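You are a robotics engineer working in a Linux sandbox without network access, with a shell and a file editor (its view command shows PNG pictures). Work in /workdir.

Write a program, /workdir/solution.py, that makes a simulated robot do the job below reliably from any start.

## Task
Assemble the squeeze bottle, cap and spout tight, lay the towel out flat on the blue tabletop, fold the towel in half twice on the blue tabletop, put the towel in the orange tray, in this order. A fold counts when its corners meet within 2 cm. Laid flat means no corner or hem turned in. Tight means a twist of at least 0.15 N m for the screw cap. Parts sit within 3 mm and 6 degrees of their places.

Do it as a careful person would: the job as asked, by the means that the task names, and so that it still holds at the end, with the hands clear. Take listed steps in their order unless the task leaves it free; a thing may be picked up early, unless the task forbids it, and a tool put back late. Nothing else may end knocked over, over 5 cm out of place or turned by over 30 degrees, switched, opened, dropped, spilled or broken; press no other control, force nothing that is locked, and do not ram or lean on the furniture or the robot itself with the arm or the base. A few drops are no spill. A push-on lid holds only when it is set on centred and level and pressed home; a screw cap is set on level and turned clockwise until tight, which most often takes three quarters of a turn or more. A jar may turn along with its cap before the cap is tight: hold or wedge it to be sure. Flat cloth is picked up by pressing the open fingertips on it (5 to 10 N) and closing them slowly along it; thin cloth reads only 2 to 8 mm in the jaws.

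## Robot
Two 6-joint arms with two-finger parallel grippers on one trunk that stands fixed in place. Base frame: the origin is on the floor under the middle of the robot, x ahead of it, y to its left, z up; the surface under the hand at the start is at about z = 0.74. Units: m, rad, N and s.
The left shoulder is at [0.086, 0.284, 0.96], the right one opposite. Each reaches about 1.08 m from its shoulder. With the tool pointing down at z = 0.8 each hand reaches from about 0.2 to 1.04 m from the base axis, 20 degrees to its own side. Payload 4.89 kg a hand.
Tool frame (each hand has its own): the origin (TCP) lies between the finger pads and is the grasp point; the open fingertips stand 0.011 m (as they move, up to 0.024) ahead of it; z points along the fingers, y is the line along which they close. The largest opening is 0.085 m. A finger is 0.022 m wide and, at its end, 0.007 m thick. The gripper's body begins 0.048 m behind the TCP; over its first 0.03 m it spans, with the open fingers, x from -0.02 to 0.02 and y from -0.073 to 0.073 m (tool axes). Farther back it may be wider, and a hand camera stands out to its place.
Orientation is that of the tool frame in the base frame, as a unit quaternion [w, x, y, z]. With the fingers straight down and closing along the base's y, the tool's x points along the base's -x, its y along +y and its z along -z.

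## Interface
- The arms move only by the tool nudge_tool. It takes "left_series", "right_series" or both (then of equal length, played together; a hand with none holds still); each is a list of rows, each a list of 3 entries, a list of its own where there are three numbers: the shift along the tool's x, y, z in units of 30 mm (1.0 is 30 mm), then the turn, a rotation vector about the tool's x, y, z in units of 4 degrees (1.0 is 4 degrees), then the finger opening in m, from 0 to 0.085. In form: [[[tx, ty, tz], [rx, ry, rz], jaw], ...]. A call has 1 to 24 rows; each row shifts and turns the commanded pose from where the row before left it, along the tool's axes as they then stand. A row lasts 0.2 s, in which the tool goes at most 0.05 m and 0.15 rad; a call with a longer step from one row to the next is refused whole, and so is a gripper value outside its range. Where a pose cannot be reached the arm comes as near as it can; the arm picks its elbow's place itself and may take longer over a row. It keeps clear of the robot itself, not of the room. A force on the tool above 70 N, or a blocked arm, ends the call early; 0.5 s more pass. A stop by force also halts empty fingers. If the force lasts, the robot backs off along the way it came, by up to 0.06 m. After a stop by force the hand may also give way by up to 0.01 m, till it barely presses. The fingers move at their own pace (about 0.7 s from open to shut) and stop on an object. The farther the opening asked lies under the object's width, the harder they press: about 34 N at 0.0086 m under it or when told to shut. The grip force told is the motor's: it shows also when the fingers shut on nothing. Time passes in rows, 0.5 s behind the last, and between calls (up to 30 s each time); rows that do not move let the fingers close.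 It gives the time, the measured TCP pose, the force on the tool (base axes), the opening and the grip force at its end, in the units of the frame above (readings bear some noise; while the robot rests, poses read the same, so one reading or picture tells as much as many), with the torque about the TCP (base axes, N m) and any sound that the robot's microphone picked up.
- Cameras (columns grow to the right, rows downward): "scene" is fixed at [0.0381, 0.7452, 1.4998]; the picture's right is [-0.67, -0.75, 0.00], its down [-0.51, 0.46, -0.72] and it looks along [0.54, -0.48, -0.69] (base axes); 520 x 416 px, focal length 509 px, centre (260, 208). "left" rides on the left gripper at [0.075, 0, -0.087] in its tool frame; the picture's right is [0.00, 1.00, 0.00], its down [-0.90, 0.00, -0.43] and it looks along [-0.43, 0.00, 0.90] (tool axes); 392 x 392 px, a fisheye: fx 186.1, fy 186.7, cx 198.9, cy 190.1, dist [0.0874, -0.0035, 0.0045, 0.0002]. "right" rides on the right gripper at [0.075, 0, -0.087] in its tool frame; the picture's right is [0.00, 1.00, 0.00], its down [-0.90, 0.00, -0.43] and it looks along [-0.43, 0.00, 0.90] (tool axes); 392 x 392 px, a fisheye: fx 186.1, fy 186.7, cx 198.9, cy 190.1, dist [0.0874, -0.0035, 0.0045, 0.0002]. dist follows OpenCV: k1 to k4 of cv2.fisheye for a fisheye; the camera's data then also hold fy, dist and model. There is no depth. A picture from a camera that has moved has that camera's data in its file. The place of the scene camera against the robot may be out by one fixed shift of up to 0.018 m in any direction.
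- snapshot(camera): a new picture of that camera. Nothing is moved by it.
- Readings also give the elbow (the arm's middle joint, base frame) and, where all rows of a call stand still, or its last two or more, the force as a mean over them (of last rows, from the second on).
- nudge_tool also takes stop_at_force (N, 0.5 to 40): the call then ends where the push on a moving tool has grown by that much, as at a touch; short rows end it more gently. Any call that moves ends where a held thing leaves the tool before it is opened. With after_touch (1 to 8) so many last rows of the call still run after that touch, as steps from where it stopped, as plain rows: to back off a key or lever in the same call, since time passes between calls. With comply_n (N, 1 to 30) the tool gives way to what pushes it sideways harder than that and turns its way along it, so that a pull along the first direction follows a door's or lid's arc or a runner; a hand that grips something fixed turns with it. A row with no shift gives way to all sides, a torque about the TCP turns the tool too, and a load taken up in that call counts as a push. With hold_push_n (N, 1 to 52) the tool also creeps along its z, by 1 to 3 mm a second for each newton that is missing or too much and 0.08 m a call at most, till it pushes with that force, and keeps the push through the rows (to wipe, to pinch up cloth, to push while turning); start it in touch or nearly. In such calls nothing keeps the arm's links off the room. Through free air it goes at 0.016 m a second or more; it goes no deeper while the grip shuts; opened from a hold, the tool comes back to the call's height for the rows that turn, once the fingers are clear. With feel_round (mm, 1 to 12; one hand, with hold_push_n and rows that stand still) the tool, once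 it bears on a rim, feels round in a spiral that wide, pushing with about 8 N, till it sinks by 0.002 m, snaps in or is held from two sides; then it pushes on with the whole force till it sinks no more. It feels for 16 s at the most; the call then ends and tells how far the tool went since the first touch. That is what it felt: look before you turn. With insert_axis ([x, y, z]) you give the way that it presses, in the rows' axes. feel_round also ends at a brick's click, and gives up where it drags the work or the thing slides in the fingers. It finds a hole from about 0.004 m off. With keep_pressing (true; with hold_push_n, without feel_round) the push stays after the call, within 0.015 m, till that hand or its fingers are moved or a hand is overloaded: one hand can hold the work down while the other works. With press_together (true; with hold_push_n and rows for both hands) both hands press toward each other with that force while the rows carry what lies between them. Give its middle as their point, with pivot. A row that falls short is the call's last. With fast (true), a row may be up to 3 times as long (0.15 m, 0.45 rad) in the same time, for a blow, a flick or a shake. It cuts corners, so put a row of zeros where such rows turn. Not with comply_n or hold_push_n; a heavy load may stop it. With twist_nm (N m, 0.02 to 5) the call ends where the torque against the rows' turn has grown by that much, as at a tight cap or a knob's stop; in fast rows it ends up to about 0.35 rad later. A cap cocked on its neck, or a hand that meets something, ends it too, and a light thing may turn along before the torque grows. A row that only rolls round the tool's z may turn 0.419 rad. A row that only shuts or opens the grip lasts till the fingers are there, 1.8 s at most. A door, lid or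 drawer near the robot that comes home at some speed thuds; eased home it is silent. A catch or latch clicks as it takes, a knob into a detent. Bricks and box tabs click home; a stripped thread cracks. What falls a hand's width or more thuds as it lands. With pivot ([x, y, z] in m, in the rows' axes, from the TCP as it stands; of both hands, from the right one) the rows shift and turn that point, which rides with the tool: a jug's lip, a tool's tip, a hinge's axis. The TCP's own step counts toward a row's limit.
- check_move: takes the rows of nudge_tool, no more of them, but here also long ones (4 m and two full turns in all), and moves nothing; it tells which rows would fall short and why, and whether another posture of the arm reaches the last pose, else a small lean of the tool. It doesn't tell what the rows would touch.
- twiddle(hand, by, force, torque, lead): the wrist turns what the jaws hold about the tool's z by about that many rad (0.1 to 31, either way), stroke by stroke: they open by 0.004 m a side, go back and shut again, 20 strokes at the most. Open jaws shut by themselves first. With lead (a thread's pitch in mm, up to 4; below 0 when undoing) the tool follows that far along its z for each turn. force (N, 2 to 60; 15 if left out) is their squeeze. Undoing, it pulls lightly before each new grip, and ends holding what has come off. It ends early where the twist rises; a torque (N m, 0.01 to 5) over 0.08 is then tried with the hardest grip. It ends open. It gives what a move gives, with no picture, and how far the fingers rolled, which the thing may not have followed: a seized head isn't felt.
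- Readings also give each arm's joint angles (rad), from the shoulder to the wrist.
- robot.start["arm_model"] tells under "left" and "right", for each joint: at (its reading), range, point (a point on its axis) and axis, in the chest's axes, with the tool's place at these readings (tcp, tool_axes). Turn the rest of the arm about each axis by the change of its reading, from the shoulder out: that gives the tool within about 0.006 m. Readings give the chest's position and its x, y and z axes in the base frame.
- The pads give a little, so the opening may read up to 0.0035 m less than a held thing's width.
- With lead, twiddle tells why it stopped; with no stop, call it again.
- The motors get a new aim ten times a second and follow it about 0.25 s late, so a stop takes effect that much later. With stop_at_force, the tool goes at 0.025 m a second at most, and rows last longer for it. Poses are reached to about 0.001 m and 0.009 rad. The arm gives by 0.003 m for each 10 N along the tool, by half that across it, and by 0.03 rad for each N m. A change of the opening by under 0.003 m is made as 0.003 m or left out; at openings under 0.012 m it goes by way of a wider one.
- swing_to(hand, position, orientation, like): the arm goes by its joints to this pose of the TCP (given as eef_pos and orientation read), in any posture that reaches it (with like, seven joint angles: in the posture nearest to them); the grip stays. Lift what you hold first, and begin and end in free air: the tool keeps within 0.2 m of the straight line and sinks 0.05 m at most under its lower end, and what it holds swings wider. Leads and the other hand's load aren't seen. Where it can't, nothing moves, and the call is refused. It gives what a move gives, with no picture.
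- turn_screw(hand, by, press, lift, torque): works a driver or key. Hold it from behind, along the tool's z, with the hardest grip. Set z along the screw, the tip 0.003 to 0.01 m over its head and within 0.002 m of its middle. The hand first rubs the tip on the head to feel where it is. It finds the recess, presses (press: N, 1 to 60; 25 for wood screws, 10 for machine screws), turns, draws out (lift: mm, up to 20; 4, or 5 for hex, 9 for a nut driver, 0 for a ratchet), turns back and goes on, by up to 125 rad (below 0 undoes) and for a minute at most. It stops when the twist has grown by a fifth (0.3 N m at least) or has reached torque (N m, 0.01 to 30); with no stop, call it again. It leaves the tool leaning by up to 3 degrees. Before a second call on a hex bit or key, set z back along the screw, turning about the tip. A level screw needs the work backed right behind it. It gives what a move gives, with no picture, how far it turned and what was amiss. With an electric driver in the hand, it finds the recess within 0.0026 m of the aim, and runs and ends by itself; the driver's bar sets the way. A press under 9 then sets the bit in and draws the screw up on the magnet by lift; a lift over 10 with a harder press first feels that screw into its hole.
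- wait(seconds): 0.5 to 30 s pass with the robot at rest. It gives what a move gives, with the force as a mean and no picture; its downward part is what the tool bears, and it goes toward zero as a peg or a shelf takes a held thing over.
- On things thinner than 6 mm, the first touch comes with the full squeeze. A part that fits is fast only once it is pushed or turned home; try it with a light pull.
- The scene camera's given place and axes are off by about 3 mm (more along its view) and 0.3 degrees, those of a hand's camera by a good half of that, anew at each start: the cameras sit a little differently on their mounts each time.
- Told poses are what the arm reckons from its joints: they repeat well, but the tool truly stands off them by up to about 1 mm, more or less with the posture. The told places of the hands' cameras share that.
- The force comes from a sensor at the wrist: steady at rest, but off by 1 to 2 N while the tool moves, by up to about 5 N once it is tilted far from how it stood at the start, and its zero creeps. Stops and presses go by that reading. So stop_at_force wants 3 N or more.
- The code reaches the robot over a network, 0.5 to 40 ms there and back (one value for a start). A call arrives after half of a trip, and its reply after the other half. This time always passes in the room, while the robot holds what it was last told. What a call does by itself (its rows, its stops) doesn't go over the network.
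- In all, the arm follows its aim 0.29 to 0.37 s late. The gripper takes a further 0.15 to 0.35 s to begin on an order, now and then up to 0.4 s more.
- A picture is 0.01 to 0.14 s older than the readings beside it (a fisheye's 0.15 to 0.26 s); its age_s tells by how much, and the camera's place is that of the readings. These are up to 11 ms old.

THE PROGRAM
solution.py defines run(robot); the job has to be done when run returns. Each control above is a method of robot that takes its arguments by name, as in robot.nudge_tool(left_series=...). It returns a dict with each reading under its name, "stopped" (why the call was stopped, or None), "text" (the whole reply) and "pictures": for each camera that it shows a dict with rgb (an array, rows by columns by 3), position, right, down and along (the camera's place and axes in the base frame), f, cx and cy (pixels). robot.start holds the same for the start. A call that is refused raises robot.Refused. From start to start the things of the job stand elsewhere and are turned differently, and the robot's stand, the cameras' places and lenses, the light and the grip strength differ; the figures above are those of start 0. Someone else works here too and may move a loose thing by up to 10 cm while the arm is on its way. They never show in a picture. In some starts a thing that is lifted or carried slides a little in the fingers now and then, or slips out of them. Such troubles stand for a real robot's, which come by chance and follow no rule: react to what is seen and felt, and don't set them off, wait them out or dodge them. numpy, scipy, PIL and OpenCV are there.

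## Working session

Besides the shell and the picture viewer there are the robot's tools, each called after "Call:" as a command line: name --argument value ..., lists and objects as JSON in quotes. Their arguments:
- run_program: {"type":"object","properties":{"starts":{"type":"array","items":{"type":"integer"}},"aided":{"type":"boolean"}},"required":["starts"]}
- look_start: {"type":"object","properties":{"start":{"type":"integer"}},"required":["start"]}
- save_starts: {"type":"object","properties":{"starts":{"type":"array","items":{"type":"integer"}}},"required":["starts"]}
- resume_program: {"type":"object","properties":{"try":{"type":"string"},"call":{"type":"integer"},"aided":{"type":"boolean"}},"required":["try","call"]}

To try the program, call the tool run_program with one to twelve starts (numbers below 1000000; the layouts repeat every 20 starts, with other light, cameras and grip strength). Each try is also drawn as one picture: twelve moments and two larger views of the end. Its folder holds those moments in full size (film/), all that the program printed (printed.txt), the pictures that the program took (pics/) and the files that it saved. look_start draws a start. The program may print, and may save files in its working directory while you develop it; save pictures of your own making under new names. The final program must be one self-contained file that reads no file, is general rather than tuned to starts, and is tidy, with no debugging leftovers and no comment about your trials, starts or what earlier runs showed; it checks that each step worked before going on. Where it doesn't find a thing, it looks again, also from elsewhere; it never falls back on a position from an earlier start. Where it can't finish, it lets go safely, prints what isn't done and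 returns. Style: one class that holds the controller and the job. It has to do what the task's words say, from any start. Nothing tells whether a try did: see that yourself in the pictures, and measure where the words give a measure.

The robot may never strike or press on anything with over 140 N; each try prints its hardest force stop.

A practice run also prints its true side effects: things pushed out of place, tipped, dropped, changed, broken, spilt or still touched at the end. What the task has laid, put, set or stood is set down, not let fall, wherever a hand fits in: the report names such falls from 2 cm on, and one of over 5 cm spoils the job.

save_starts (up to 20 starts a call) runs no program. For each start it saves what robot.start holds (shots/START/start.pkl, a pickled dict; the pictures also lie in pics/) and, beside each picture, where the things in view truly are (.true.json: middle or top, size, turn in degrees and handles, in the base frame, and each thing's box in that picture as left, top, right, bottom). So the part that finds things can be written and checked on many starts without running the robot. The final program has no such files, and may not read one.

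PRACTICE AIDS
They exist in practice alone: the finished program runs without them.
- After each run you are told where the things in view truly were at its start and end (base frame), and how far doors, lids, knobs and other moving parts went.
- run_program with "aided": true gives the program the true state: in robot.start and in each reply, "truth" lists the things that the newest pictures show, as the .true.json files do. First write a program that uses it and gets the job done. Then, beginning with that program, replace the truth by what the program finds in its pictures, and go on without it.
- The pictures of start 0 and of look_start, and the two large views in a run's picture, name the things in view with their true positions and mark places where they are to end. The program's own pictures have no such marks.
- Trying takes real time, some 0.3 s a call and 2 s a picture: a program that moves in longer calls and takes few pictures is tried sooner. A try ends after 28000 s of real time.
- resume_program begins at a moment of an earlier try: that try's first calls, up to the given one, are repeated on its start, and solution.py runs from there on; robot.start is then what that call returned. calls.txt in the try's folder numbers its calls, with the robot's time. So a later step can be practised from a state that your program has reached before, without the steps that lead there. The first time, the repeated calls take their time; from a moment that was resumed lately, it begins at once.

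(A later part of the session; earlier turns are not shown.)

```bash
cd /workdir && cat src/e_towel.py src/f_run.py
```

```text
    # ---- seeing the towel ----

    def look_down(self, centre):
        """A picture from high above a place, taken with the nearer hand while the other is parked."""
        hand, other = ("right", "left") if centre[1] < self.lane() + 0.15 else ("left", "right")
        self.rise(TABLE + 0.17)
        self.move({hand: (within_reach(hand, at(centre, TABLE + 0.28) + [0.075, 0, 0]), down(), OPEN), other: self.parked(other)}, rest=1)
        return self.picture(hand)

    def see_towel(self, centre):
        """The towel's shape as seen from above a place, or None if it isn't near there."""
        view = plan_view(self.look_down(centre), centre, 0.40, 0.001)
        depth = view.xy[..., 0] - self.edge
        pale = view.seen & (depth > 0.003) & (depth < 0.45) & (view.warm > 0.19) & (view.green < 0.5) & ~grown(view.orange, 4)
        tray = behind(view, self.places["tray"])
        pale &= ~tray | hull(opened(tray & pale & (view.warm < 0.6) & (view.light > 0), 5))
        if "holder" in self.places:
            pale &= ~behind(view, self.places["holder"])
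        mask = filled(blob(opened(pale, 4), opened(view.red, 5) & ~grown(view.orange, 15)))
        return measure_towel(view, mask) if mask.sum() > 5000 else None

    def find_towel(self, expected):
        """See the towel from above its middle, wherever it lies."""
        for centre in (expected, self.in_lane(0.18), self.places["tray"].middle, self.in_lane(0.18) + 0.3 * LEFT):
            towel = self.see_towel(centre)
            if towel is not None and (abs(towel.middle - centre) > [0.13, 0.1]).any():
                towel = self.see_towel(towel.middle)
            if towel is not None:
                return towel
        raise Lost("the towel is not in sight")

    def folds_in(self, towel):
        """0 for a towel that lies flat, 1 and 2 for one that is neatly folded so often, else None."""
        c = towel.corners
        if towel.fill < 0.93 or towel.blunt > 0.02 or towel.rim[:, 0].min() < self.edge + 0.012:
            return None
        if self.ironed and towel.depth > TOWEL_SHORT - 0.006 and hem_lies_out(towel, -1) and hem_lies_out(towel, 1):
            return 0
        if abs(towel.depth - TOWEL_SHORT / 2 - 0.005) < 0.008 and hem_lies_out(towel, -1) and hems_meet(towel, c[-1, 1], c[-1, -1]):
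            return 1
        if abs(towel.depth - TOWEL_LONG / 2 - 0.009) < 0.009 and abs(towel.breadth - TOWEL_SHORT / 2 - 0.007) < 0.008 and towel.blunt < 0.015:
            return 2 if any(hems_meet(towel, c[s, s], c[-s, s]) for s in (-1, 1)) and not ridged(towel) else None
        return None

    def note(self, *a):
        pass

    # ---- handling cloth ----

    def pair(self, middle, left, half, height, pitch=0.0):
        """A station with the hands side by side along left, shutting across it, the fingertips at that height.

        The cameras stand outward, hands that are close together lean apart, and pitch swings the fingertips back.
        """
        lean, yaw = np.clip(2.3 * (0.12 - half), 0.0, 0.25), np.clip(heading(-across(left)), -1.55, 1.55)
        axes = {h: leaned(leaned(down(yaw - SIDE[h] * np.pi / 2), -SIDE[h] * left, lean), across(left), pitch) for h in HANDS}
        return {h: (at(middle + SIDE[h] * half * left, TABLE + height) - TIPS * r[:, 2], r) for h, r in axes.items()}

    def between(self, right, left):
        """A station with the fingertips on the table at two spots."""
        return self.pair((left + right) / 2, unit(left - right), norm(left - right) / 2, 0.0)

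    def in_lane(self, depth):
        return np.array([self.edge + depth, self.lane()])

    def half_span(self):
        tips = [self.pos(h) + TIPS * self.axes(h)[:, 2] for h in HANDS]
        return norm(tips[0] - tips[1]) / 2

    def hover(self, station, opening):
        self.move({h: (at(p, max(self.pos(h)[2], TABLE + 0.1)), r, opening) for h, (p, r) in station.items()},
                  {h: (p + 0.025 * UP,) for h, (p, r) in station.items()}, rest=1, within=0.002)

    def bear_down(self, hands):
        self.play({h: [[[0, 0, 0], [0, 0, 0], 0.0]] * 4 for h in hands}, hold_push_n=4)

    def press(self, station, opening):
        """Bring the fingertips down on the cloth at a station that has them on the table."""
        self.hover(station, opening)
        self.move({h: (p + 0.004 * UP, r) for h, (p, r) in station.items()}, step=0.005, stop_at_force=5)

    def pinch(self, station, opening, push, least=0.001):
        """Press the open fingers on the cloth and shut them along it: narrow and light for the top layer, wide for two.

        A hand that catches too little smooths it back and tries harder.
        """
        self.press(station, opening)
        hands, jaws = list(station), [opening] * 5
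        for harder in (0, 3):
            jaws += [*np.arange(jaws[-1], 0.001, -0.005), 0, 0, 0]
            for part in (jaws[:-16], jaws[-16:]) if len(jaws) > 24 else (jaws,):
                self.play({h: [[[0, 0, 0], [0, 0, 0], float(w)] for w in part] for h in hands}, hold_push_n=push + harder)
            self.note("pinched", [self.width(h) for h in station])
            hands = [h for h in station if self.width(h) < least]
            if not hands:
                return
            opening += 0.005
            jaws = [*np.arange(0.015, opening, 0.005), opening, opening, opening]
        raise Failed("the towel is not in the fingers")

    def scoop(self, hand, spot, inward):
        """Pin all layers at a spot with one finger, and sweep their edge against it with the other, which is tilted down to the table."""
        opening, axes = 0.042, leaned(down(heading(across(inward))), inward, 0.17)
        self.press({hand: (at(spot - inward * opening / 2, TABLE + 0.002) - TIPS * axes[:, 2], axes)}, opening)
        sense = np.sign(axes[:2, 1] @ inward)
        gaps = [*[opening] * 4, *np.repeat(np.arange(opening, 0.0115, -0.005), 2), 0.005, 0.005, 0.005]
        self.play({hand: [[[0, float(sense * (old - new) / 2 / 0.03), 0], [0, 0, 0], float(new if new > 0.01 else 0.0)]
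                          for old, new in zip([opening] + gaps, gaps)]}, hold_push_n=8)
        self.note("scooped", self.width(hand))
        self.go(hand, self.pos(hand) + 0.02 * UP + at(0.01 * inward, 0), step=0.01, rest=2)
        self.note("lifted", self.width(hand))
        self.expect_cloth([hand], 0.0035)

    def wipe(self, station, ways):
        """Press shut fingertips on the cloth at a station and draw it along the table, each hand by its way."""
        self.press(station, 0.0)
        self.bear_down(station)
        count = int(np.clip(max(map(norm, ways.values())) / 0.006, 1, 24))
        self.play({h: [[(self.axes(h).T @ at(ways[h], 0) / count / 0.03).tolist(), [0, 0, 0], 0.0]] * count for h in station}, hold_push_n=4)
        self.move({h: (self.pos(h) + 0.05 * UP,) for h in station}, step=0.02)

    def expect_cloth(self, hands, least=0.001):
        if any(self.width(h) < least for h in hands):
            raise Failed("the towel is not in the fingers")

    def let_go(self, hands, outward, opening=0.045):
        """Open the fingers away from the cloth's body and lift them off."""
        start = {h: self.pos(h) for h in hands}
        self.move(*[{h: (start[h] + at(outward, 0) * w / 2, None, w) for h in hands} for w in (0.014, 0.024, 0.034, opening)], rest=3, within=1)
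        self.move({h: (self.pos(h) + 0.08 * UP,) for h in hands}, step=0.02, within=1)

    def part_hands(self):
        """Draw hands that are close together or low apart, as far as they come, and slowly, since cloth may cling to both."""
        way = (self.pos("left") - self.pos("right"))[:2]
        if norm(way) < 0.2 or max(self.pos(h)[2] for h in HANDS) < TABLE + 0.04:
            step = at(0.005 * unit(unit(way) + LEFT), 0.003)
            for _ in range(6):
                series = {h: self.rows(h, [(self.pos(h) + k * step * [SIDE[h], SIDE[h], 1], self.axes(h), self.jaw[h]) for k in range(1, 13)]) for h in HANDS}
                if not self.play(series, stop_at_force=30):
                    return

    def lay(self, half, path, step=0.014):
        """Lay down what hangs from both hands along a path of (depth, aside, height, pitch) in the lane."""
        stations = [self.pair(self.in_lane(depth) + aside * LEFT, LEFT, half, height, pitch) for depth, aside, height, pitch in path]
        self.move(stations[0], step=0.025, rest=4)
        self.expect_cloth(HANDS)
        self.move(*stations[1:], step=step)
        self.let_go(HANDS, (np.sign(path[-1][0] - path[0][0]), 0), 0.03 if path[-1][3] else 0.045)

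    def set_down(self):
        """Put whatever cloth is held up down in the lane and open the hands."""
        holding = [h for h in HANDS if 0.001 < self.width(h) < 0.02 and self.pos(h)[2] > TABLE + 0.06]
        idle = [h for h in HANDS if h not in holding]
        if any(self.width(h) < 0.025 for h in idle):
            self.move({h: (None, None, max(0.05, self.jaw[h])) for h in idle}, rest=1, within=1)
        if not holding:
            self.part_hands()
        self.rise(TABLE + 0.17, idle)
        if len(holding) == 2:
            half = self.half_span()
            self.move(self.pair(self.in_lane(0.10), LEFT, half, 0.2), self.pair(self.in_lane(0.28), LEFT, half, 0.012), step=0.02)
        elif holding:
            hand, side = holding[0], SIDE[holding[0]] * LEFT
            self.move({idle[0]: self.parked(idle[0]), hand: (within_reach(hand, at(self.pos(hand), TABLE + 0.33)),)}, step=0.03)
            self.move({hand: (at(self.in_lane(0.2) - 0.08 * side, TABLE + 0.33), down(heading(-side)))},
                      {hand: (at(self.in_lane(0.2) + 0.19 * side, TABLE + TIPS + 0.012),)}, step=0.02)
        if holding:
            self.let_go(holding, (0, 0))

    # ---- laying the towel out ----

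    def spread(self, towel):
        """One step toward a towel that lies flat in the lane."""
        in_tray = inside(self.places["tray"], towel.view.xy[towel.mask]).mean()
        far = max(towel.corners[1, s][0] for s in (-1, 1)) - self.edge
        unfolded = towel.depth > TOWEL_SHORT - 0.006 and towel.breadth > TOWEL_LONG - 0.003 and all(hem_lies_out(towel, end, 0.03) for end in (-1, 1))
        if unfolded and not self.ironed and towel.rim[:, 0].min() > self.edge + 0.008:
            return self.iron(towel)
        self.ironed = False
        if in_tray > 0.03 or abs(towel.rim[:, 1] - self.lane()).max() > 0.34:
            return self.fetch(towel)
        if hem_lies_out(towel, 1) and towel.spread > 0.72 and far < TOWEL_SHORT - 0.015:
            return self.slide(towel)
        end, loose = -self.held_end, None
        pieces = stripe_pieces(towel, self.edge) if self.misses < 2 else []
        whole = sorted((p for p in pieces if p.length > TOWEL_LONG - 0.016), key=lambda p: p.end != end)
        if whole or (pieces and (pieces[0].steep or self.slack < -0.015)):
            piece = (whole or pieces)[0]
            end, station = piece.end, self.between(piece.right, piece.left)
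        else:
            loose = self.doubled if self.short_passes > 1 else None
            station = self.choose_spots(towel, end, loose)
        if station is None:
            return self.fetch(towel)
        self.note("hang", end, bool(whole), loose)
        half = self.hang(station, 0.35 if loose else 0.30)
        self.slack, self.passes = TOWEL_LONG / 2 - INSET - half, self.passes + 1
        self.note("slack", self.slack)
        if loose:
            self.last_loose, self.short_passes = loose, 0
            path = sideways_path(end, SIDE[loose], self.slack)
        else:
            self.short_passes = self.short_passes + 1 if self.slack > 0.012 and towel.spread > 0.6 else 0
            self.doubled = max(HANDS, key=lambda h: self.width(h) - 0.003 * (h == self.last_loose) - 0.0002 * SIDE[h])
            end *= -1 if self.passes % 7 == 6 else 1
            path = hem_path(end, overhang=bool(whole) and towel.spread > 0.75)
        self.held_end = end
        self.lay(min(half, TOWEL_LONG / 2 - INSET + 0.005), path, step=0.02)

    def fetch(self, towel):
        """Bring a towel that lies astray into the lane with one hand."""
        inmost = cv2.distanceTransform(towel.mask.astype(np.uint8), cv2.DIST_L2, 5) * towel.view.cell
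        points = towel.view.xy[inmost >= min(0.03, inmost.max())]
        spot = points[np.linalg.norm(points - self.in_lane(0.2), axis=1).argmin()]
        hand = "left" if spot[1] > self.lane() else "right"
        self.move({h: self.parked(h) for h in HANDS})
        self.pinch({hand: (at(spot, TABLE + TIPS), down())}, 0.035, 3)
        self.shift(hand, 0.1 * UP)
        self.set_down()

    def choose_spots(self, towel, end, loose):
        """A station on two spots toward the near (-1) or far (1) end, clear of the corners and well inside the loose side."""
        view = towel.view
        usable = view.xy[..., 0] > self.edge + 0.04
        stripes, body = towel.stripes & ~grown(~view.red, 9), ~grown(~towel.mask, 51 + 10 * ((self.passes + self.misses) % 3))
        for area, ahead in ((stripes, end), (body, end), (body, 0), (towel.mask, 0))[self.misses % 4 > 1:]:
            points = view.xy[area & usable]
            if not len(points):
                continue
            ways = {"right": (ahead, -0.8 - 0.4 * np.sin(2.0 * (self.passes + self.misses))), "left": (0.6 * ahead, 1.0)}
            ends = {h: farthest(points, ways[h]) for h in HANDS}
            span = norm(ends["left"] - ends["right"])
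            insets = {h: np.clip(span - 0.22, 0.025, 0.11) if h == loose else np.clip((span - 0.14) / 2, 0.005, 0.025) for h in HANDS}
            points = points[np.all([np.linalg.norm(points - ends[h], axis=1) > insets[h] for h in HANDS], axis=0)]
            if not len(points):
                continue
            spots = {h: farthest(points, ways[h], 0.01) for h in HANDS}
            apart = spots["left"] - spots["right"]
            if apart[1] < 0.115:
                continue
            station = self.between(spots["right"], spots["left"])
            for h in HANDS if area is stripes else ():
                along = fit_line(view.xy[towel.stripes & (np.linalg.norm(view.xy - spots[h], axis=-1) < 0.028)])[1]
                limit = min(0.8, 6 * (norm(apart) - 0.115))
                twist = np.clip(wrap(2 * (heading(along) - heading(apart))) / 2, -limit, limit)
                station[h] = station[h][0], turned(UP, twist) @ station[h][1]
            return station
        return None

    def hang(self, station, height):
        """Lift the towel by two spots and pull them taut. Half the distance between them."""
        self.misses += 1
        self.pinch(station, 0.035, 3)
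        self.misses = 0
        middle = self.in_lane(0.2)
        self.move({h: (self.pos(h) + 0.05 * UP,) for h in HANDS}, self.pair(middle, LEFT, self.half_span() - 0.005, height), step=0.03, rest=1)
        self.move(self.pair(middle, LEFT, TOWEL_LONG / 2 + 0.01, height), step=0.003, stop_at_force=3)
        return self.half_span() - 0.002

    def slide(self, towel):
        """Press shut fingers on the far corners and draw the towel away from the edge, which unrolls what trails."""
        c = towel.corners
        along = unit(c[1, 1] - c[1, -1])
        station = self.between(*[c[1, s] + 0.03 * across(along) - s * 0.016 * along for s in (-1, 1)])
        half = norm(station["left"][0] - station["right"][0]) / 2 + 0.002
        goal = self.pair(self.in_lane(TOWEL_SHORT + 0.008), LEFT, half, 0.0)
        self.note("slide")
        self.wipe(station, {h: (goal[h][0] - station[h][0])[:2] for h in HANDS})

    def iron(self, towel):
        """Sweep shut fingertips out over each corner and press it flat."""
        self.ironed = True
        self.note("iron")
        for end in (1, -1):
            inner, *sweep = [self.pair(towel.middle + end * (TOWEL_SHORT / 2 - inset) * towel.far, towel.left, TOWEL_LONG / 2 - inset, height)
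                             for inset, height in ((0.042, 0.0), (0.042, 0.005), (0.008, 0.005))]
            self.hover(inner, 0.0)
            self.move(*sweep, step=0.006)
            self.bear_down(HANDS)
            self.rise(TABLE + 0.1)

    # ---- folding and stowing ----

    def fold_lengthwise(self, towel):
        """Lift the towel along its middle so that the halves hang together, and lay them down."""
        c = towel.corners
        right, left = ((c[-1, s] + c[1, s]) / 2 for s in (-1, 1))
        middle, along, half = (left + right) / 2, unit(left - right), norm(left - right) / 2 - 0.012
        self.passes = 0
        self.pinch(self.pair(middle, along, half, 0.0), 0.04, 7)
        length = TOWEL_SHORT / 2 - 0.018
        self.move(self.pair(middle, along, half, length + 0.03), step=0.015)
        self.lay(half + 0.001, trailing_path(0.03, 0.225, length))

    def fold_across(self, towel):
        """Lift the strip across its middle, turn it a quarter in the air and lay it down."""
        half, length, sense = 0.059, TOWEL_LONG / 2 - 0.022, 1 if self.lane() < 0.01 else -1
        middle = np.mean(list(towel.corners.values()), axis=0) + 0.004 * towel.far
        lines = [toward(np.pi / 2 + a) for a in np.linspace(heading(towel.far) - sense * np.pi / 2, 0.0, 7)]
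        self.move(self.pair(middle, LEFT, 0.2, 0.15), self.pair(middle, lines[0], 0.1, 0.12))
        self.pinch(self.pair(middle, lines[0], half, 0.0), 0.048, 9, least=0.003)
        self.move(*[self.pair(p, line, half, length + 0.04) for p, line in zip(np.linspace(middle, self.in_lane(0.04), 7), lines)], step=0.015, turn=0.08)
        self.lay(half, draping_path(0.235, length))
        self.move(self.pair(self.in_lane(0.2), LEFT, 0.12, 0.15))

    def put_in_tray(self, towel):
        """Take the folded towel by the middle of its last crease and draw it over the table's edge and the rim into the tray."""
        self.locate_tray()
        hand, tray, c = "right", self.places["tray"], towel.corners
        inward = across(unit(c[1, 1] - c[1, -1]))
        aside = np.copysign(0.008, (towel.view.xy[towel.stripes].mean(0) - towel.middle) @ towel.left)
        spot = (c[1, 1] + c[1, -1]) / 2 + 0.028 * inward + aside * towel.left
        self.scoop(hand, spot, inward)
        axes = down(heading(across(-tray.axis)))
        edge = min(-0.18, (self.edge - tray.middle[0]) / tray.axis[0])
        path = [(edge - 0.07, 0.25, 0), (edge - 0.07, 0.08, 0.3), (edge + 0.02, 0.045, 0.2), (-0.175, 0.085, 0.1), (-0.13, 0.085, 0),
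                (-0.07, 0.05, 0), (0.054, 0.04, 0), (0.077, 0.018, 0)]
        poses = [(at(tray.middle + along * tray.axis + aside * across(tray.axis), TABLE + height), leaned(axes, -tray.axis, pitch)) for along, height, pitch in path]
        stations = [{hand: (tips - TIPS * r[:, 2], r)} for tips, r in poses]
        self.go(hand, at(spot + 0.10 * inward, TABLE + TIPS + 0.185), step=0.018)
        self.move({hand: (at(spot + 0.12 * inward, TABLE + TIPS + 0.25),)}, stations[0], step=0.012, rest=3)
        self.expect_cloth([hand])
        self.move(*stations[1:], step=0.012)
        self.let_go([hand], tray.axis, 0.04)
        self.locate_tray()

    def do_towel(self):
        """Look, take the step that the towel is ready for, and look again; start over where a fold is not neat."""
        reached, expected = None, self.in_lane(0.22)
        for _ in range(140):
            try:
                self.set_down()
                towel = self.find_towel(expected)
                folds, expected = self.folds_in(towel), self.in_lane(0.18)
                reached = None if folds and (reached is None or folds > reached + 1) else folds
                self.note("folds", reached, towel.depth, towel.breadth, towel.fill, towel.blunt)
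                self.done[1:] = [reached is not None, reached == 2, reached == 2 and bool(inside(self.places["tray"], towel.rim).all())]
                if all(self.done[1:]):
                    return
                {None: self.spread, 0: self.fold_lengthwise, 1: self.fold_across, 2: self.put_in_tray}[reached](towel)
                if reached == 2:
                    expected = self.places["tray"].middle
            except Failed as error:
                self.note("mishap", error)
        raise Failed("the towel does not come right")


    # ---- the whole job ----

    def run(self):
        steps = ("assembling the bottle", "laying the towel out", "folding the towel", "putting the towel in the tray")
        try:
            self.survey()
            if self.places["tray"] is None:
                self.locate_tray()
            self.do_bottle()
            self.do_towel()
        except (Failed, Lost) as error:
            print("Stopped:", error)
        try:
            if self.done[0]:
                self.set_down()
            else:
                self.clear_hands()
            self.rise(TABLE + 0.30)
        except Failed as error:
            print("Could not withdraw:", error)
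        missing = [step for step, done in zip(steps, self.done) if not done]
        print("Not done: " + ", ".join(missing) if missing else "The job is done.")


def run(robot):
    Job(robot).run()
```

```bash
cd /workdir && cat src/d_bottle.py
```

```text
    # ---- finding the bottle and its parts ----

    def look_at(self, name, guess, lying):
        """Look closely near a guess with the left hand. The part as it stands there (or lies, if that may be), or None."""
        hand = "left"
        if name == "spout" and not lying:
            self.travel(hand, within_reach(hand, at(guess, TRAVEL - 0.04) - [0, 0.075, 0]), down(-np.pi / 2))
        else:
            height = TRAVEL + self.hanging() + 0.008 * (name == "bottle") - 0.035 * (name == "cap" and not lying)
            self.travel(hand, within_reach(hand, at(guess, height) + [0.015 + self.hanging() / 4, 0, 0]), down())
        pics, place = [self.picture(hand)], None
        if lying or name in ("tube", "cap"):
            self.shift(hand, at(-0.06 * LEFT, 0), rest=2)
            pics.append(self.picture(hand))
        if name == "bottle":
            place, self.parts = find_top(pics[0], guess) or (None, self.parts)
        elif name == "cap":
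            place = find_raised(pics, guess, LOOSE_CAP, CAP_HOLE)
        elif not lying and name == "tube":
            place = find_raised(pics, guess, LOOSE_TUBE, BORE)
        elif not lying:
            place, self.nozzle = find_spout(pics[0], guess, 0.05) or (None, self.nozzle)
        if place is not None:
            return SimpleNamespace(place=place, up=None)
        return find_lying(pics, LYING[name], guess) if lying else None

    def pinpoint(self, name, guess, lying=False):
        """The part, looked at again until it is where the camera was aimed; or None."""
        for _ in range(4):
            found = self.look_at(name, guess, lying)
            if found is None or norm(found.place - guess) < 0.006:
                return found
            guess = found.place
        return None

    def guesses(self, name):
        """The places to look for a part, and whether it may lie there. The tube stands behind the spout in the holder."""
        for lead in self.leads["spout"] if name == "tube" else ():
            spout = self.pinpoint("spout", lead)
            if spout is not None:
                self.leads["spout"] = [spout.place]
                yield spout.place - 0.046 * toward(self.nozzle), False
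        yield from ((lead, False) for lead in self.leads[name])
        if not self.held:
            yield from ((lead, True) for lead in likely_places(self.pictures, LYING[name], self.map.open) + self.leads[name])

    def find(self, name, guess=None):
        """Find a part where it was last seen, else look over the table again, in the end with the towel moved."""
        for attempt in range(5):
            for lead, lying in chain([(guess, True)] if guess is not None and not attempt else [], self.guesses(name)):
                found = self.pinpoint(name, lead, lying)
                if found is not None:
                    self.leads[name] = [found.place] if found.up is None else []
                    return found
            if self.steadied or (self.held and attempt):
                raise Failed(f"the {name} is not where it was")
            if attempt == 2:
                self.fetch(self.find_towel(self.in_lane(0.22)))
            self.survey()
        raise Lost(f"the {name} is not in sight")

    def standing_bottle(self, parts):
        """The place of the bottle, which has to stand with so many parts on it."""
        found = self.find("bottle")
        if found.up is not None or self.parts != parts:
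            raise Failed("the bottle is not as it was")
        return found.place

    def calibrate(self, neck):
        """Find how the left camera truly sits, from views of the bottle's mouth with the wrist turned."""
        hand, lines, seen = "left", [], []
        for yaw, ahead in ((np.pi / 2, 0.0), (0.0, 0.075), (-np.pi / 2, 0.0)):
            self.go(hand, at(neck, NECK + 0.09) - ahead * down(yaw)[:, 0], down(yaw), rest=2)
            pic = self.picture(hand)
            place = find_mark(pic, neck, NECK, MOUTH, 0.01)
            if place is None:
                return
            slope = (place - pic["position"][:2]) / (pic["position"][2] - NECK)
            lines.append(np.hstack([np.eye(2), -np.column_stack([np.eye(2), slope]) @ self.axes(hand)]))
            seen.append(place)
        solution = np.linalg.lstsq(np.vstack(lines), np.concatenate(seen), rcond=None)[0]
        if norm(solution[2:]) < 0.008:
            self.mount[hand] = self.mount[hand] + solution[2:]
            self.leads["bottle"] = [solution[:2]]

    # ---- handling them ----

    def grasp(self, name, position, axes, size, squeeze=0.0, gap=0.018, within=0.003):
        """Come down on a part of that size with the left hand and shut the fingers on it."""
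        hand = "left"
        self.travel(hand, position + 0.04 * UP, axes, size + gap, height=min(TRAVEL, self.pos(hand)[2]), within=0.0006)
        if self.lower(hand, position[2], step=0.005):
            raise Failed(f"the fingers met something on the way to the {name}")
        self.go(hand, position, axes, within=0.0005)
        free = self.force(hand)
        self.stand(hand, [size + gap / 3, squeeze, squeeze])
        if self.width(hand) < squeeze + 0.0015 or abs(self.width(hand) - size) > within or norm(self.force(hand) - free) > 10:
            raise Failed(f"the {name} is not fairly in the fingers")
        self.held, self.origin = name, (position, axes)

    def release(self):
        hand = "left"
        self.held = self.origin = None
        self.stand(hand, [min(OPEN, self.width(hand) + 0.016)] * 2)
        self.shift(hand, -0.05 * self.axes(hand)[:, 2], step=0.025, within=1)
        self.rise(TRAVEL, [hand])

    def take(self, name, found):
        """Pick a part up as it stands or lies. Note where its foot is in the hand, and what lean of the tool sets it upright."""
        hand = "left"
        if found.up is None:
            grip, foot, size, squeeze = STANDING[name]
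            axes = down(wrist_yaw(found.place, self.nozzle)) if name == "spout" else down()
            if name not in ("tube", "spout"):
                axes = self.roomy_axes(found.place, 0.025 if name == "cap" else 0.05)
            self.grasp(name, at(found.place, grip), axes, size, squeeze)
            self.foot, self.lean = np.array([0.0, 0.0, grip - foot]), 0.0
        else:
            part = LYING[name]
            axes, grip = leaned(down(heading(-found.up)), found.up, part.lean), at(found.place, TABLE + found.base + part.rest)
            self.grasp(name, grip - part.ahead * axes[:, 2], axes, part.size, part.squeeze, gap=0.012)
            foot = grip - part.foot * at(found.up * np.cos(part.slope), np.sin(part.slope))
            self.foot, self.lean = axes.T @ (foot - self.origin[0]), part.lean + np.pi / 2 - part.slope
        self.shift(hand, (0.15 if name == "tube" else 0.014) * UP, step=0.015 if name == "tube" else 0.004)

    def put_aside(self, z, yaw=0.0):
        """Set what the left hand holds down on a free place, with the TCP at z. That place."""
        spot = self.free_spot()
        self.travel("left", at(spot, z + 0.013), down(wrist_yaw(spot, yaw)))
        self.lower("left", z - 0.002, force=3)
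        self.release()
        return spot

    def uncover(self, place):
        """Draw the towel away from a place that it comes close to. Whether there was any need."""
        towel = self.map.towel
        inner = self.map.xy[clearance(self.map, ~towel) > 0.028]
        if not len(inner) or sample(self.map, clearance(self.map, towel), place) > 0.032:
            return False
        spot = inner[np.abs(np.linalg.norm(inner - place, axis=1) - 0.055).argmin()]
        way = unit(unit(spot - place) + unit(inner.mean(0) - place))
        self.wipe({"left": (at(spot, TABLE + TIPS), down(wrist_yaw(spot, heading(-way))))}, {"left": 0.07 * way})
        self.survey()
        return True

    def find_free(self, name, guess=None):
        """Find a part. One that is hemmed in, or awkwardly turned, is first carried to a free place."""
        found = self.find(name, guess)
        low = name == "cap" or (name != "bottle" and found.up is not None)
        if low and self.uncover(found.place):
            found = self.find(name, found.place)
        crowded = low and norm(found.place - self.spot) < 0.1
        if crowded:
            self.free_bottle()
            self.survey()
            self.move_bottle(self.free_spot())
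            found = self.find(name, found.place)
            self.mark(self.spot, 0.05, True)
        if found.up is None and crowded:
            self.take(name, found)
            guess = self.put_aside(STANDING[name][0])
        elif found.up is not None and (crowded or awkward(found, LYING[name].size)):
            middle, yaw, width = clearest_grip(found)
            squeeze = np.clip(width - 0.012, 0.0, LYING[name].squeeze)
            self.grasp(name, at(middle, TABLE + found.base + TIPS + 0.002), down(yaw), width, squeeze, gap=0.01, within=1)
            spot = self.put_aside(TABLE + TIPS + 0.002, wrap(yaw - heading(-found.up)))
            guess = spot + (self.axes("left") @ down(yaw).T)[:2, :2] @ (found.place - middle)
        else:
            return found
        if crowded:
            self.mark(found.place, 0.03, False)
            self.move_bottle(self.spot)
        return self.find(name, guess)

    def aim(self, place, z, **options):
        """Bring the foot of the held part, upright, to a place."""
        return self.go("left", at(place, z) - self.upright @ self.foot, self.upright, **options)

    def foot_height(self):
        return (self.pos("left") + self.axes("left") @ self.foot)[2]

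    def poise(self, place, z):
        """Turn the held part upright in free air, and bring its foot to that height over a place."""
        self.upright = down()
        if self.lean:
            self.rise(TRAVEL, ["left"])
            self.upright = self.side_axes(at(place, z + norm(self.foot)), self.lean)
            self.aim(place, max(z + 0.06, TABLE + 0.17), turn=0.09)
        self.aim(place, z, step=0.025, within=0.0005, rest=1)

    def sink(self, z, force=4, step=0.002):
        """Lower the held part till its foot is at z at most. True if it met something."""
        return self.lower("left", self.pos("left")[2] + z - self.foot_height(), force, step)

    def feel_in(self):
        """Feel for the hole under the held part."""
        self.stand("left", [self.jaw["left"]] * 4, hold_push_n=8, feel_round=4, insert_axis=(self.upright.T @ -UP).tolist())

    def set_upright(self, name):
        """Tip a fallen bottle or cap over, a quarter turn at a time and always the same way, till it stands."""
        found = self.find_free(name)
        spot = self.free_spot()
        for _ in range(4):
            if found.up is None:
                return found
            self.take(name, found)
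            self.poise(spot, TABLE + 0.012)
            self.sink(TABLE - 0.006, force=3)
            self.release()
            found = self.find(name, spot)
            if found.up is not None and name == "cap":
                found.up = unit(self.upright[:2, 2])
        raise Failed(f"the {name} does not stand")

    def steady_bottle(self, parts):
        """Hold the bottle from the side with the right hand. The place where it then stands."""
        if not self.steadied:
            bottle = self.standing_bottle(parts)
            way = unit(bottle - ARM_BASE["right"])
            axes = leaned(down(heading(way)), way, np.radians(60))
            grip = at(bottle, TABLE + 0.06) - 0.008 * axes[:, 2]
            self.steadied = True
            self.move({"right": (grip + at(-0.07 * way, 0.15), axes, OPEN)}, {"right": (grip + at(-0.07 * way, 0),)}, rest=1)
            if self.go("right", grip, step=0.005, stop_at_force=4):
                raise Failed("the holding hand met something")
            self.stand("right", [0.07, 0.06, 0.05, 0.05])
            if self.width("right") < 0.051:
                raise Failed("the bottle is not in the holding hand")
        return self.standing_bottle(parts)

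    def free_bottle(self):
        if self.steadied:
            back = self.pos("right") - 0.07 * at(unit(self.axes("right")[:2, 2]), 0)
            self.stand("right", [max(0.06, self.jaw["right"]), OPEN, OPEN])
            self.move({"right": (back,)}, {"right": (at(back, TABLE + 0.21),)}, step=0.02)
            self.go("right", *self.parked("right"))
            self.steadied = False

    def clear_hands(self):
        """Put back what the left hand still holds, and take both hands off the work."""
        if self.origin and self.width("left") > 0.002:
            position, axes = self.origin
            self.travel("left", position + (0.02 + 0.7 * self.hanging()) * UP, axes)
            self.lower("left", position[2], force=3)
        self.release()
        self.free_bottle()

    # ---- assembling the bottle ----

    def move_bottle(self, spot):
        """Carry the bottle to a spot, by its neck or its tight cap."""
        hand, found = "left", self.find("bottle")
        if found.up is not None:
            raise Failed("the bottle has fallen over")
        if norm(spot - found.place) < 0.01:
            return
        via = self.low_way(found.place, spot)
        self.take("capped bottle" if self.parts == 2 else "bottle", found)
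        way, height = ([found.place, spot], 0.15) if via is None else ([via, spot], 0.014)
        self.move(*[{hand: (at(p, TABLE + height + self.foot[2]),)} for p in way], {hand: (at(spot, TABLE + 0.012 + self.foot[2]),)}, step=0.025, rest=1)
        self.sink(TABLE - 0.006, force=3, step=0.003)
        self.release()
        self.mark(found.place, 0.05, False)
        self.mark(spot, 0.035, True)
        self.leads["bottle"] = [spot]

    def fit_tube(self):
        if not self.mount["left"].any():
            self.calibrate(self.leads["bottle"][0])
        self.take("tube", self.find_free("tube"))
        neck = self.standing_bottle(0)
        self.poise(neck, NECK + 0.011)
        if self.aim(neck, NECK - 0.094, step=0.005, stop_at_force=3):
            raise Failed("the tube has missed the neck")
        self.aim(neck, NECK - 0.099, within=0.0005)
        self.sink(NECK - 0.121)
        if self.foot_height() > NECK - 0.11:
            self.feel_in()
        self.release()

    def fit_cap(self):
        hand, found = "left", self.set_upright("cap")
        self.take("cap", found)
        self.mark(found.place, 0.025, False)
        neck = self.steady_bottle(1)
        self.poise(neck, NECK + 0.01)
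        self.sink(NECK - 0.018)
        self.origin = None
        self.stand(hand, [0.0] * 4, hold_push_n=6)
        self.play({hand: [[[0, 0, 0], [0, 0, 2.0], 0.0]] * 8}, hold_push_n=6, twist_nm=0.3)
        self.screw_cap(neck)

    def screw_cap(self, neck):
        """Turn the held cap till the twist rises, and make sure that it has gone all the way down."""
        replies = (self.call("twiddle", hand="left", by=24, force=15, torque=0.25, lead=3)["text"] for _ in range(3))
        firm = any("torque asked" in text or "too hard" in text for text in replies)
        self.release()
        self.tight = firm and self.cap_is_down(neck)

    def cap_is_down(self, neck):
        """Whether the cap's top, felt with shut fingertips, is where a tight cap has it."""
        self.travel("left", at(neck, TIGHT_CAP + TIPS + 0.025), down(), 0.0)
        self.lower("left", TIGHT_CAP + TIPS - 0.006, step=0.002)
        top = self.pos("left")[2] - TIPS
        self.rise(TRAVEL, ["left"])
        return abs(top - TIGHT_CAP) < 0.003

    def mend_cap(self):
        """Tighten a cap that is down on its thread; take any other off, for a fresh start."""
        hand, neck = "left", self.steady_bottle(2)
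        seated = self.cap_is_down(neck)
        self.grasp("cap", at(neck, TIGHT_CAP + 0.011), down(), STANDING["cap"][2])
        self.origin = None
        if seated:
            return self.screw_cap(neck)
        if self.shift(hand, 0.02 * UP, step=0.002, stop_at_force=5):
            self.call("twiddle", hand=hand, by=-15, force=30, lead=-3)
            raise Failed("the cap is cocked")
        self.free_bottle()
        self.leads["cap"] = [self.put_aside(STANDING["cap"][0] - 0.005)]

    def fit_spout(self):
        hand, found = "left", self.find_free("spout")
        if found.up is None:
            axis = toward(self.nozzle)
            self.places["holder"] = SimpleNamespace(middle=found.place - 0.023 * axis, axis=axis, length=0.084, width=0.052, height=HOLDER)
        self.take("spout", found)
        self.poise(self.steady_bottle(2), TIGHT_CAP + 0.009)
        self.sink(TIGHT_CAP - 0.015)
        for feel in (False, True):
            if feel:
                self.feel_in()
            self.heard = []
            self.sink(TIGHT_CAP - 0.022, force=18, step=0.0012)
            self.shift(hand, 0.002 * UP, step=0.002, within=1)
            if "snap" in str(self.heard) or self.shift(hand, 0.012 * UP, step=0.001, stop_at_force=4):
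                self.snapped = True
                self.release()
                return self.free_bottle()
        raise Failed("the spout has not snapped in")

    def do_bottle(self):
        """Look at the bottle, take the step that it is ready for, and look again."""
        for _ in range(20):
            try:
                found = self.find("bottle")
                if found.up is not None:
                    self.set_upright("bottle")
                    self.survey()
                elif self.parts == 3:
                    self.done[0] = self.snapped
                    break
                elif self.parts == 2 and not self.tight:
                    self.mend_cap()
                elif self.spot is None or norm(found.place - self.spot) > 0.025:
                    self.spot = self.work_spot(found.place)
                    self.move_bottle(self.spot)
                else:
                    (self.fit_tube, self.fit_cap, self.fit_spout)[self.parts]()
            except Failed as error:
                self.note("mishap", error)
                self.clear_hands()
                self.survey()
        if not self.done[0]:
            raise Failed("the bottle does not come together")
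```

```bash
cd /workdir && cat dev/mk.sh; cat dev/v5.py; cat dev/f2.py; cat dev/u2.py; cat dev/fsum.sh dev/wsum.sh; cat dev/tglare.py
```

```text
#!/bin/bash
# mk.sh x1 -> solution.py = src/*.py + dev/over.py + dev/bt.py + dev/x1.py
cd /workdir; cat src/[a-f]_*.py dev/over.py dev/bt.py dev/tw.py dev/$1.py > solution.py; python3 -m py_compile solution.py; date +%H:%M:%S


import os
RUN = int(os.path.basename(os.getcwd()).split("_")[0])


class V(Tw):
    def corners(self, cam, tag=None):
        pic = self.call("snapshot", camera=cam)["pictures"][cam]
        if tag: cv2.imwrite("h%03d%s.png" % (self.calls, tag), pic["rgb"][..., ::-1])
        return np.array(self.truth["towel"]["own_corners"])

    def jaws(self, ws, push, hands=HANDS):
        self.play({h: [[[0, 0, 0], [0, 0, 0], float(w)] for w in ws] for h in hands}, **({"hold_push_n": push} if push else {}))

    def test(self, o=0.048, leans=(0.14, 0.14), dx=(0, 0), dy=0.0, pre=0, push=9, rep=1, till=None, low=3):
        tips = {h: self.pos(h) + TIPS * self.axes(h)[:, 2] for h in HANDS}
        line = unit((tips["left"] - tips["right"])[:2])
        yaw = np.clip(heading(-across(line)), -1.55, 1.55)
        st = {}
        for h, lean, d in zip(HANDS, leans, dx):
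            r = leaned(down(yaw - SIDE[h] * np.pi / 2), -SIDE[h] * line, lean)
            st[h] = (at(tips[h][:2] + d * line + dy * across(line), TABLE + 0.011 * np.sin(lean) - 0.0015) - TIPS * r[:, 2], r)
        c0 = self.corners("right")
        self.move({h: (self.pos(h) + 0.008 * UP,) for h in HANDS}, {h: (p + 0.012 * UP, r, o) for h, (p, r) in st.items()}, rest=1, within=0.002)
        self.move({h: (p + 0.004 * UP, r) for h, (p, r) in st.items()}, step=0.005, stop_at_force=5)
        if pre:
            self.jaws([o] * 4, pre)
        if till:
            self.jaws([o] * 5 + list(np.arange(o, till - 0.001, -0.005)), push)
            self.corners("right", "mid")
            self.jaws([self.jaw["left"]] * 4 + list(np.repeat(np.arange(self.jaw["left"] - 0.005, 0.004, -0.005), rep)) + [0, 0], low)
        else:
            self.jaws([o] * 5 + list(np.repeat(np.arange(o, 0.004, -0.005), rep)) + [0, 0], push)
        take = lambda c: (np.abs(c - c0)[:, 1] * 1000).round().astype(int).tolist()
        c1 = self.corners("right", "shut")
        w = [self.width(h) for h in HANDS]
        self.move({h: (self.pos(h) + 0.06 * UP,) for h in HANDS}, step=0.02, within=1)
        c2 = self.corners("right", "up")
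        print(take(c1), w, "up", take(c2), [self.width(h) for h in HANDS])


def run(robot):
    j = V(robot)
    v = VARIANTS[RUN - FIRST]
    print(v)
    guarded(j, lambda: j.test(**v))
    print("".join(l for l in open("log.txt") if l.startswith("EXC")))


FIRST = 79
VARIANTS = [dict(pre=4, push=16, till=0.038), dict(pre=4, push=16, o=0.055), dict(pre=4, push=16, dy=-0.003)]


class Stop(Exception):
    pass


class F1(Tw):
    cap = 1900

    def find_towel(self, expected):
        t = super().find_towel(expected)
        if self.now["time"] - self.robot.start["time"] > self.cap: raise Stop("cap")
        return t

    def survey(self):
        if self.now["time"] - self.robot.start["time"] > self.cap: raise Stop("cap")
        super().survey()

    def do_bottle(self):
        super().do_bottle()
        log("BOTTLE", self.calls, self.now["time"], self.done, self.tight, [(self.truth[n]["centre"], self.truth[n]["tilt"]) for n in ("squeeze bottle", "dip tube", "screw cap", "spout") if n in self.truth])

    def fold_across(self, towel):
        log("  sense", 1 if self.lane() < 0.01 else -1)
        self.cap = max(self.cap, self.now["time"] + 110)
        super().fold_across(towel)


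def run(robot):
    j = F1(robot)
    def f():
        j.run()
        log("END", j.now["time"], j.done)
    guarded(j, f)


class Stop(Exception):
    pass


class U(Tw):
    cap = 330

    def find_towel(self, expected):
        t = super().find_towel(expected)
        if self.now["time"] - self.robot.start["time"] > self.cap: raise Stop("cap")
        return t

    def iron(self, towel):
        self.cap = max(self.cap, self.now["time"] + 40)
        super().iron(towel)

    def fold_lengthwise(self, towel):
        self.cap = self.now["time"] + 75
        super().fold_lengthwise(towel)

    def fold_across(self, towel):
        self.cap = self.now["time"] + 75
        super().fold_across(towel)

    def put_in_tray(self, towel):
        self.cap = 0
        super().put_in_tray(towel)


def run(robot):
    j = U(robot); j.setup()
    def f():
        j.do_towel()
        log("END", j.now["time"])
    guarded(j, f)
#!/bin/bash
# one compact block a start: bottle mishaps, then one line a look at the towel
for d in runs/$1_start${2:-*}; do echo "== ${d##*start}"; sed '/^BOTTLE/,$d' $d/log.txt | grep -E 'mishap|lying|feel|False|EXC' | cut -c1-130; sed -n '/^BOTTLE/,$p' $d/log.txt | grep -vE '^ *(locate|mount|survey)|tilt' | sed -E 's/np.float64//g; s/\[0\.[67][0-9]*, 0\.[67][0-9]*, 0\.[67][0-9]*, 0\.[67][0-9]*\]//; s/^ +[0-9]* ?//; s/folds None.*/-/; s/0\.00([0-9]+)/.\1/g; s/pinched /p/; s/ None//; s/\[.guarded.*//; s/ \[\] */ /; s/^(BOTTLE [0-9]+ [0-9.]+).*/\1/; s/ \[\[.*\]\]$//; s/hang /h/; s/slack (-?0\.[0-9]{0,3})[0-9]*/s\1/; s/, /,/g; s/True/T/g; s/False/F/g' | tr '\n' ';' | sed 's/;see /\n/g' | cut -c1-200; echo; done
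#!/bin/bash
for d in runs/$1_start${2:-*}; do echo "== ${d##*start}"; grep -vE 'tilt|^ *(locate|mount|survey)' $d/log.txt | sed -E 's/np.float64//g; s/\[0\.[67][0-9]*, 0\.[67][0-9]*, 0\.[67][0-9]*, 0\.[67][0-9]*\]//; s/^ +[0-9]* ?//; s/folds None.*/-/; s/0\.00([0-9]+)/.\1/g; s/pinched /p/; s/ None//; s/\[.guarded.*//; s/ \[\] */ /; s/hang /h/; s/slack (-?0\.[0-9]{0,3})[0-9]*/s\1/; s/True/T/g; s/False/F/g; s/, /,/g; s/^(track|TEST)/@\1/; s/^(see.*) \[\[.*\]\]$/\1/' | tr '\n' ';' | sed 's/;see /\n/g; s/;@/\n   /g' | cut -c1-${3:-150}; echo; done
exec(open('/workdir/dev/tlib.py').read())
d=pickle.load(open('/workdir/runs/066_start490/p236.pkl','rb')); d['tray']=np.array([.56,-.265])
j=J(d); tr=j.find_tray([pickle.load(open('/workdir/runs/066_start490/p234.pkl','rb'))['pic']]); print(tr)
j.places['tray']=tr
t=j.see_towel(tr.middle); v=t.view
print(t.depth,t.breadth,t.fill,t.blunt, j.folds_in(t))
crop=(slice(250,600),slice(250,550))
m=np.dstack([t.mask*255]*3).astype(np.uint8)
g=lambda a,lo,hi: np.dstack([((a-lo)/(hi-lo)*255).clip(0,255)]*3).astype(np.uint8)
sheet([cv2.resize(x[crop],None,fx=1.1,fy=1.1) for x in (v.rgb[...,::-1],m,g(behind(v,tr)*1.,0,1),g(v.orange*1.,0,1))],4)
```

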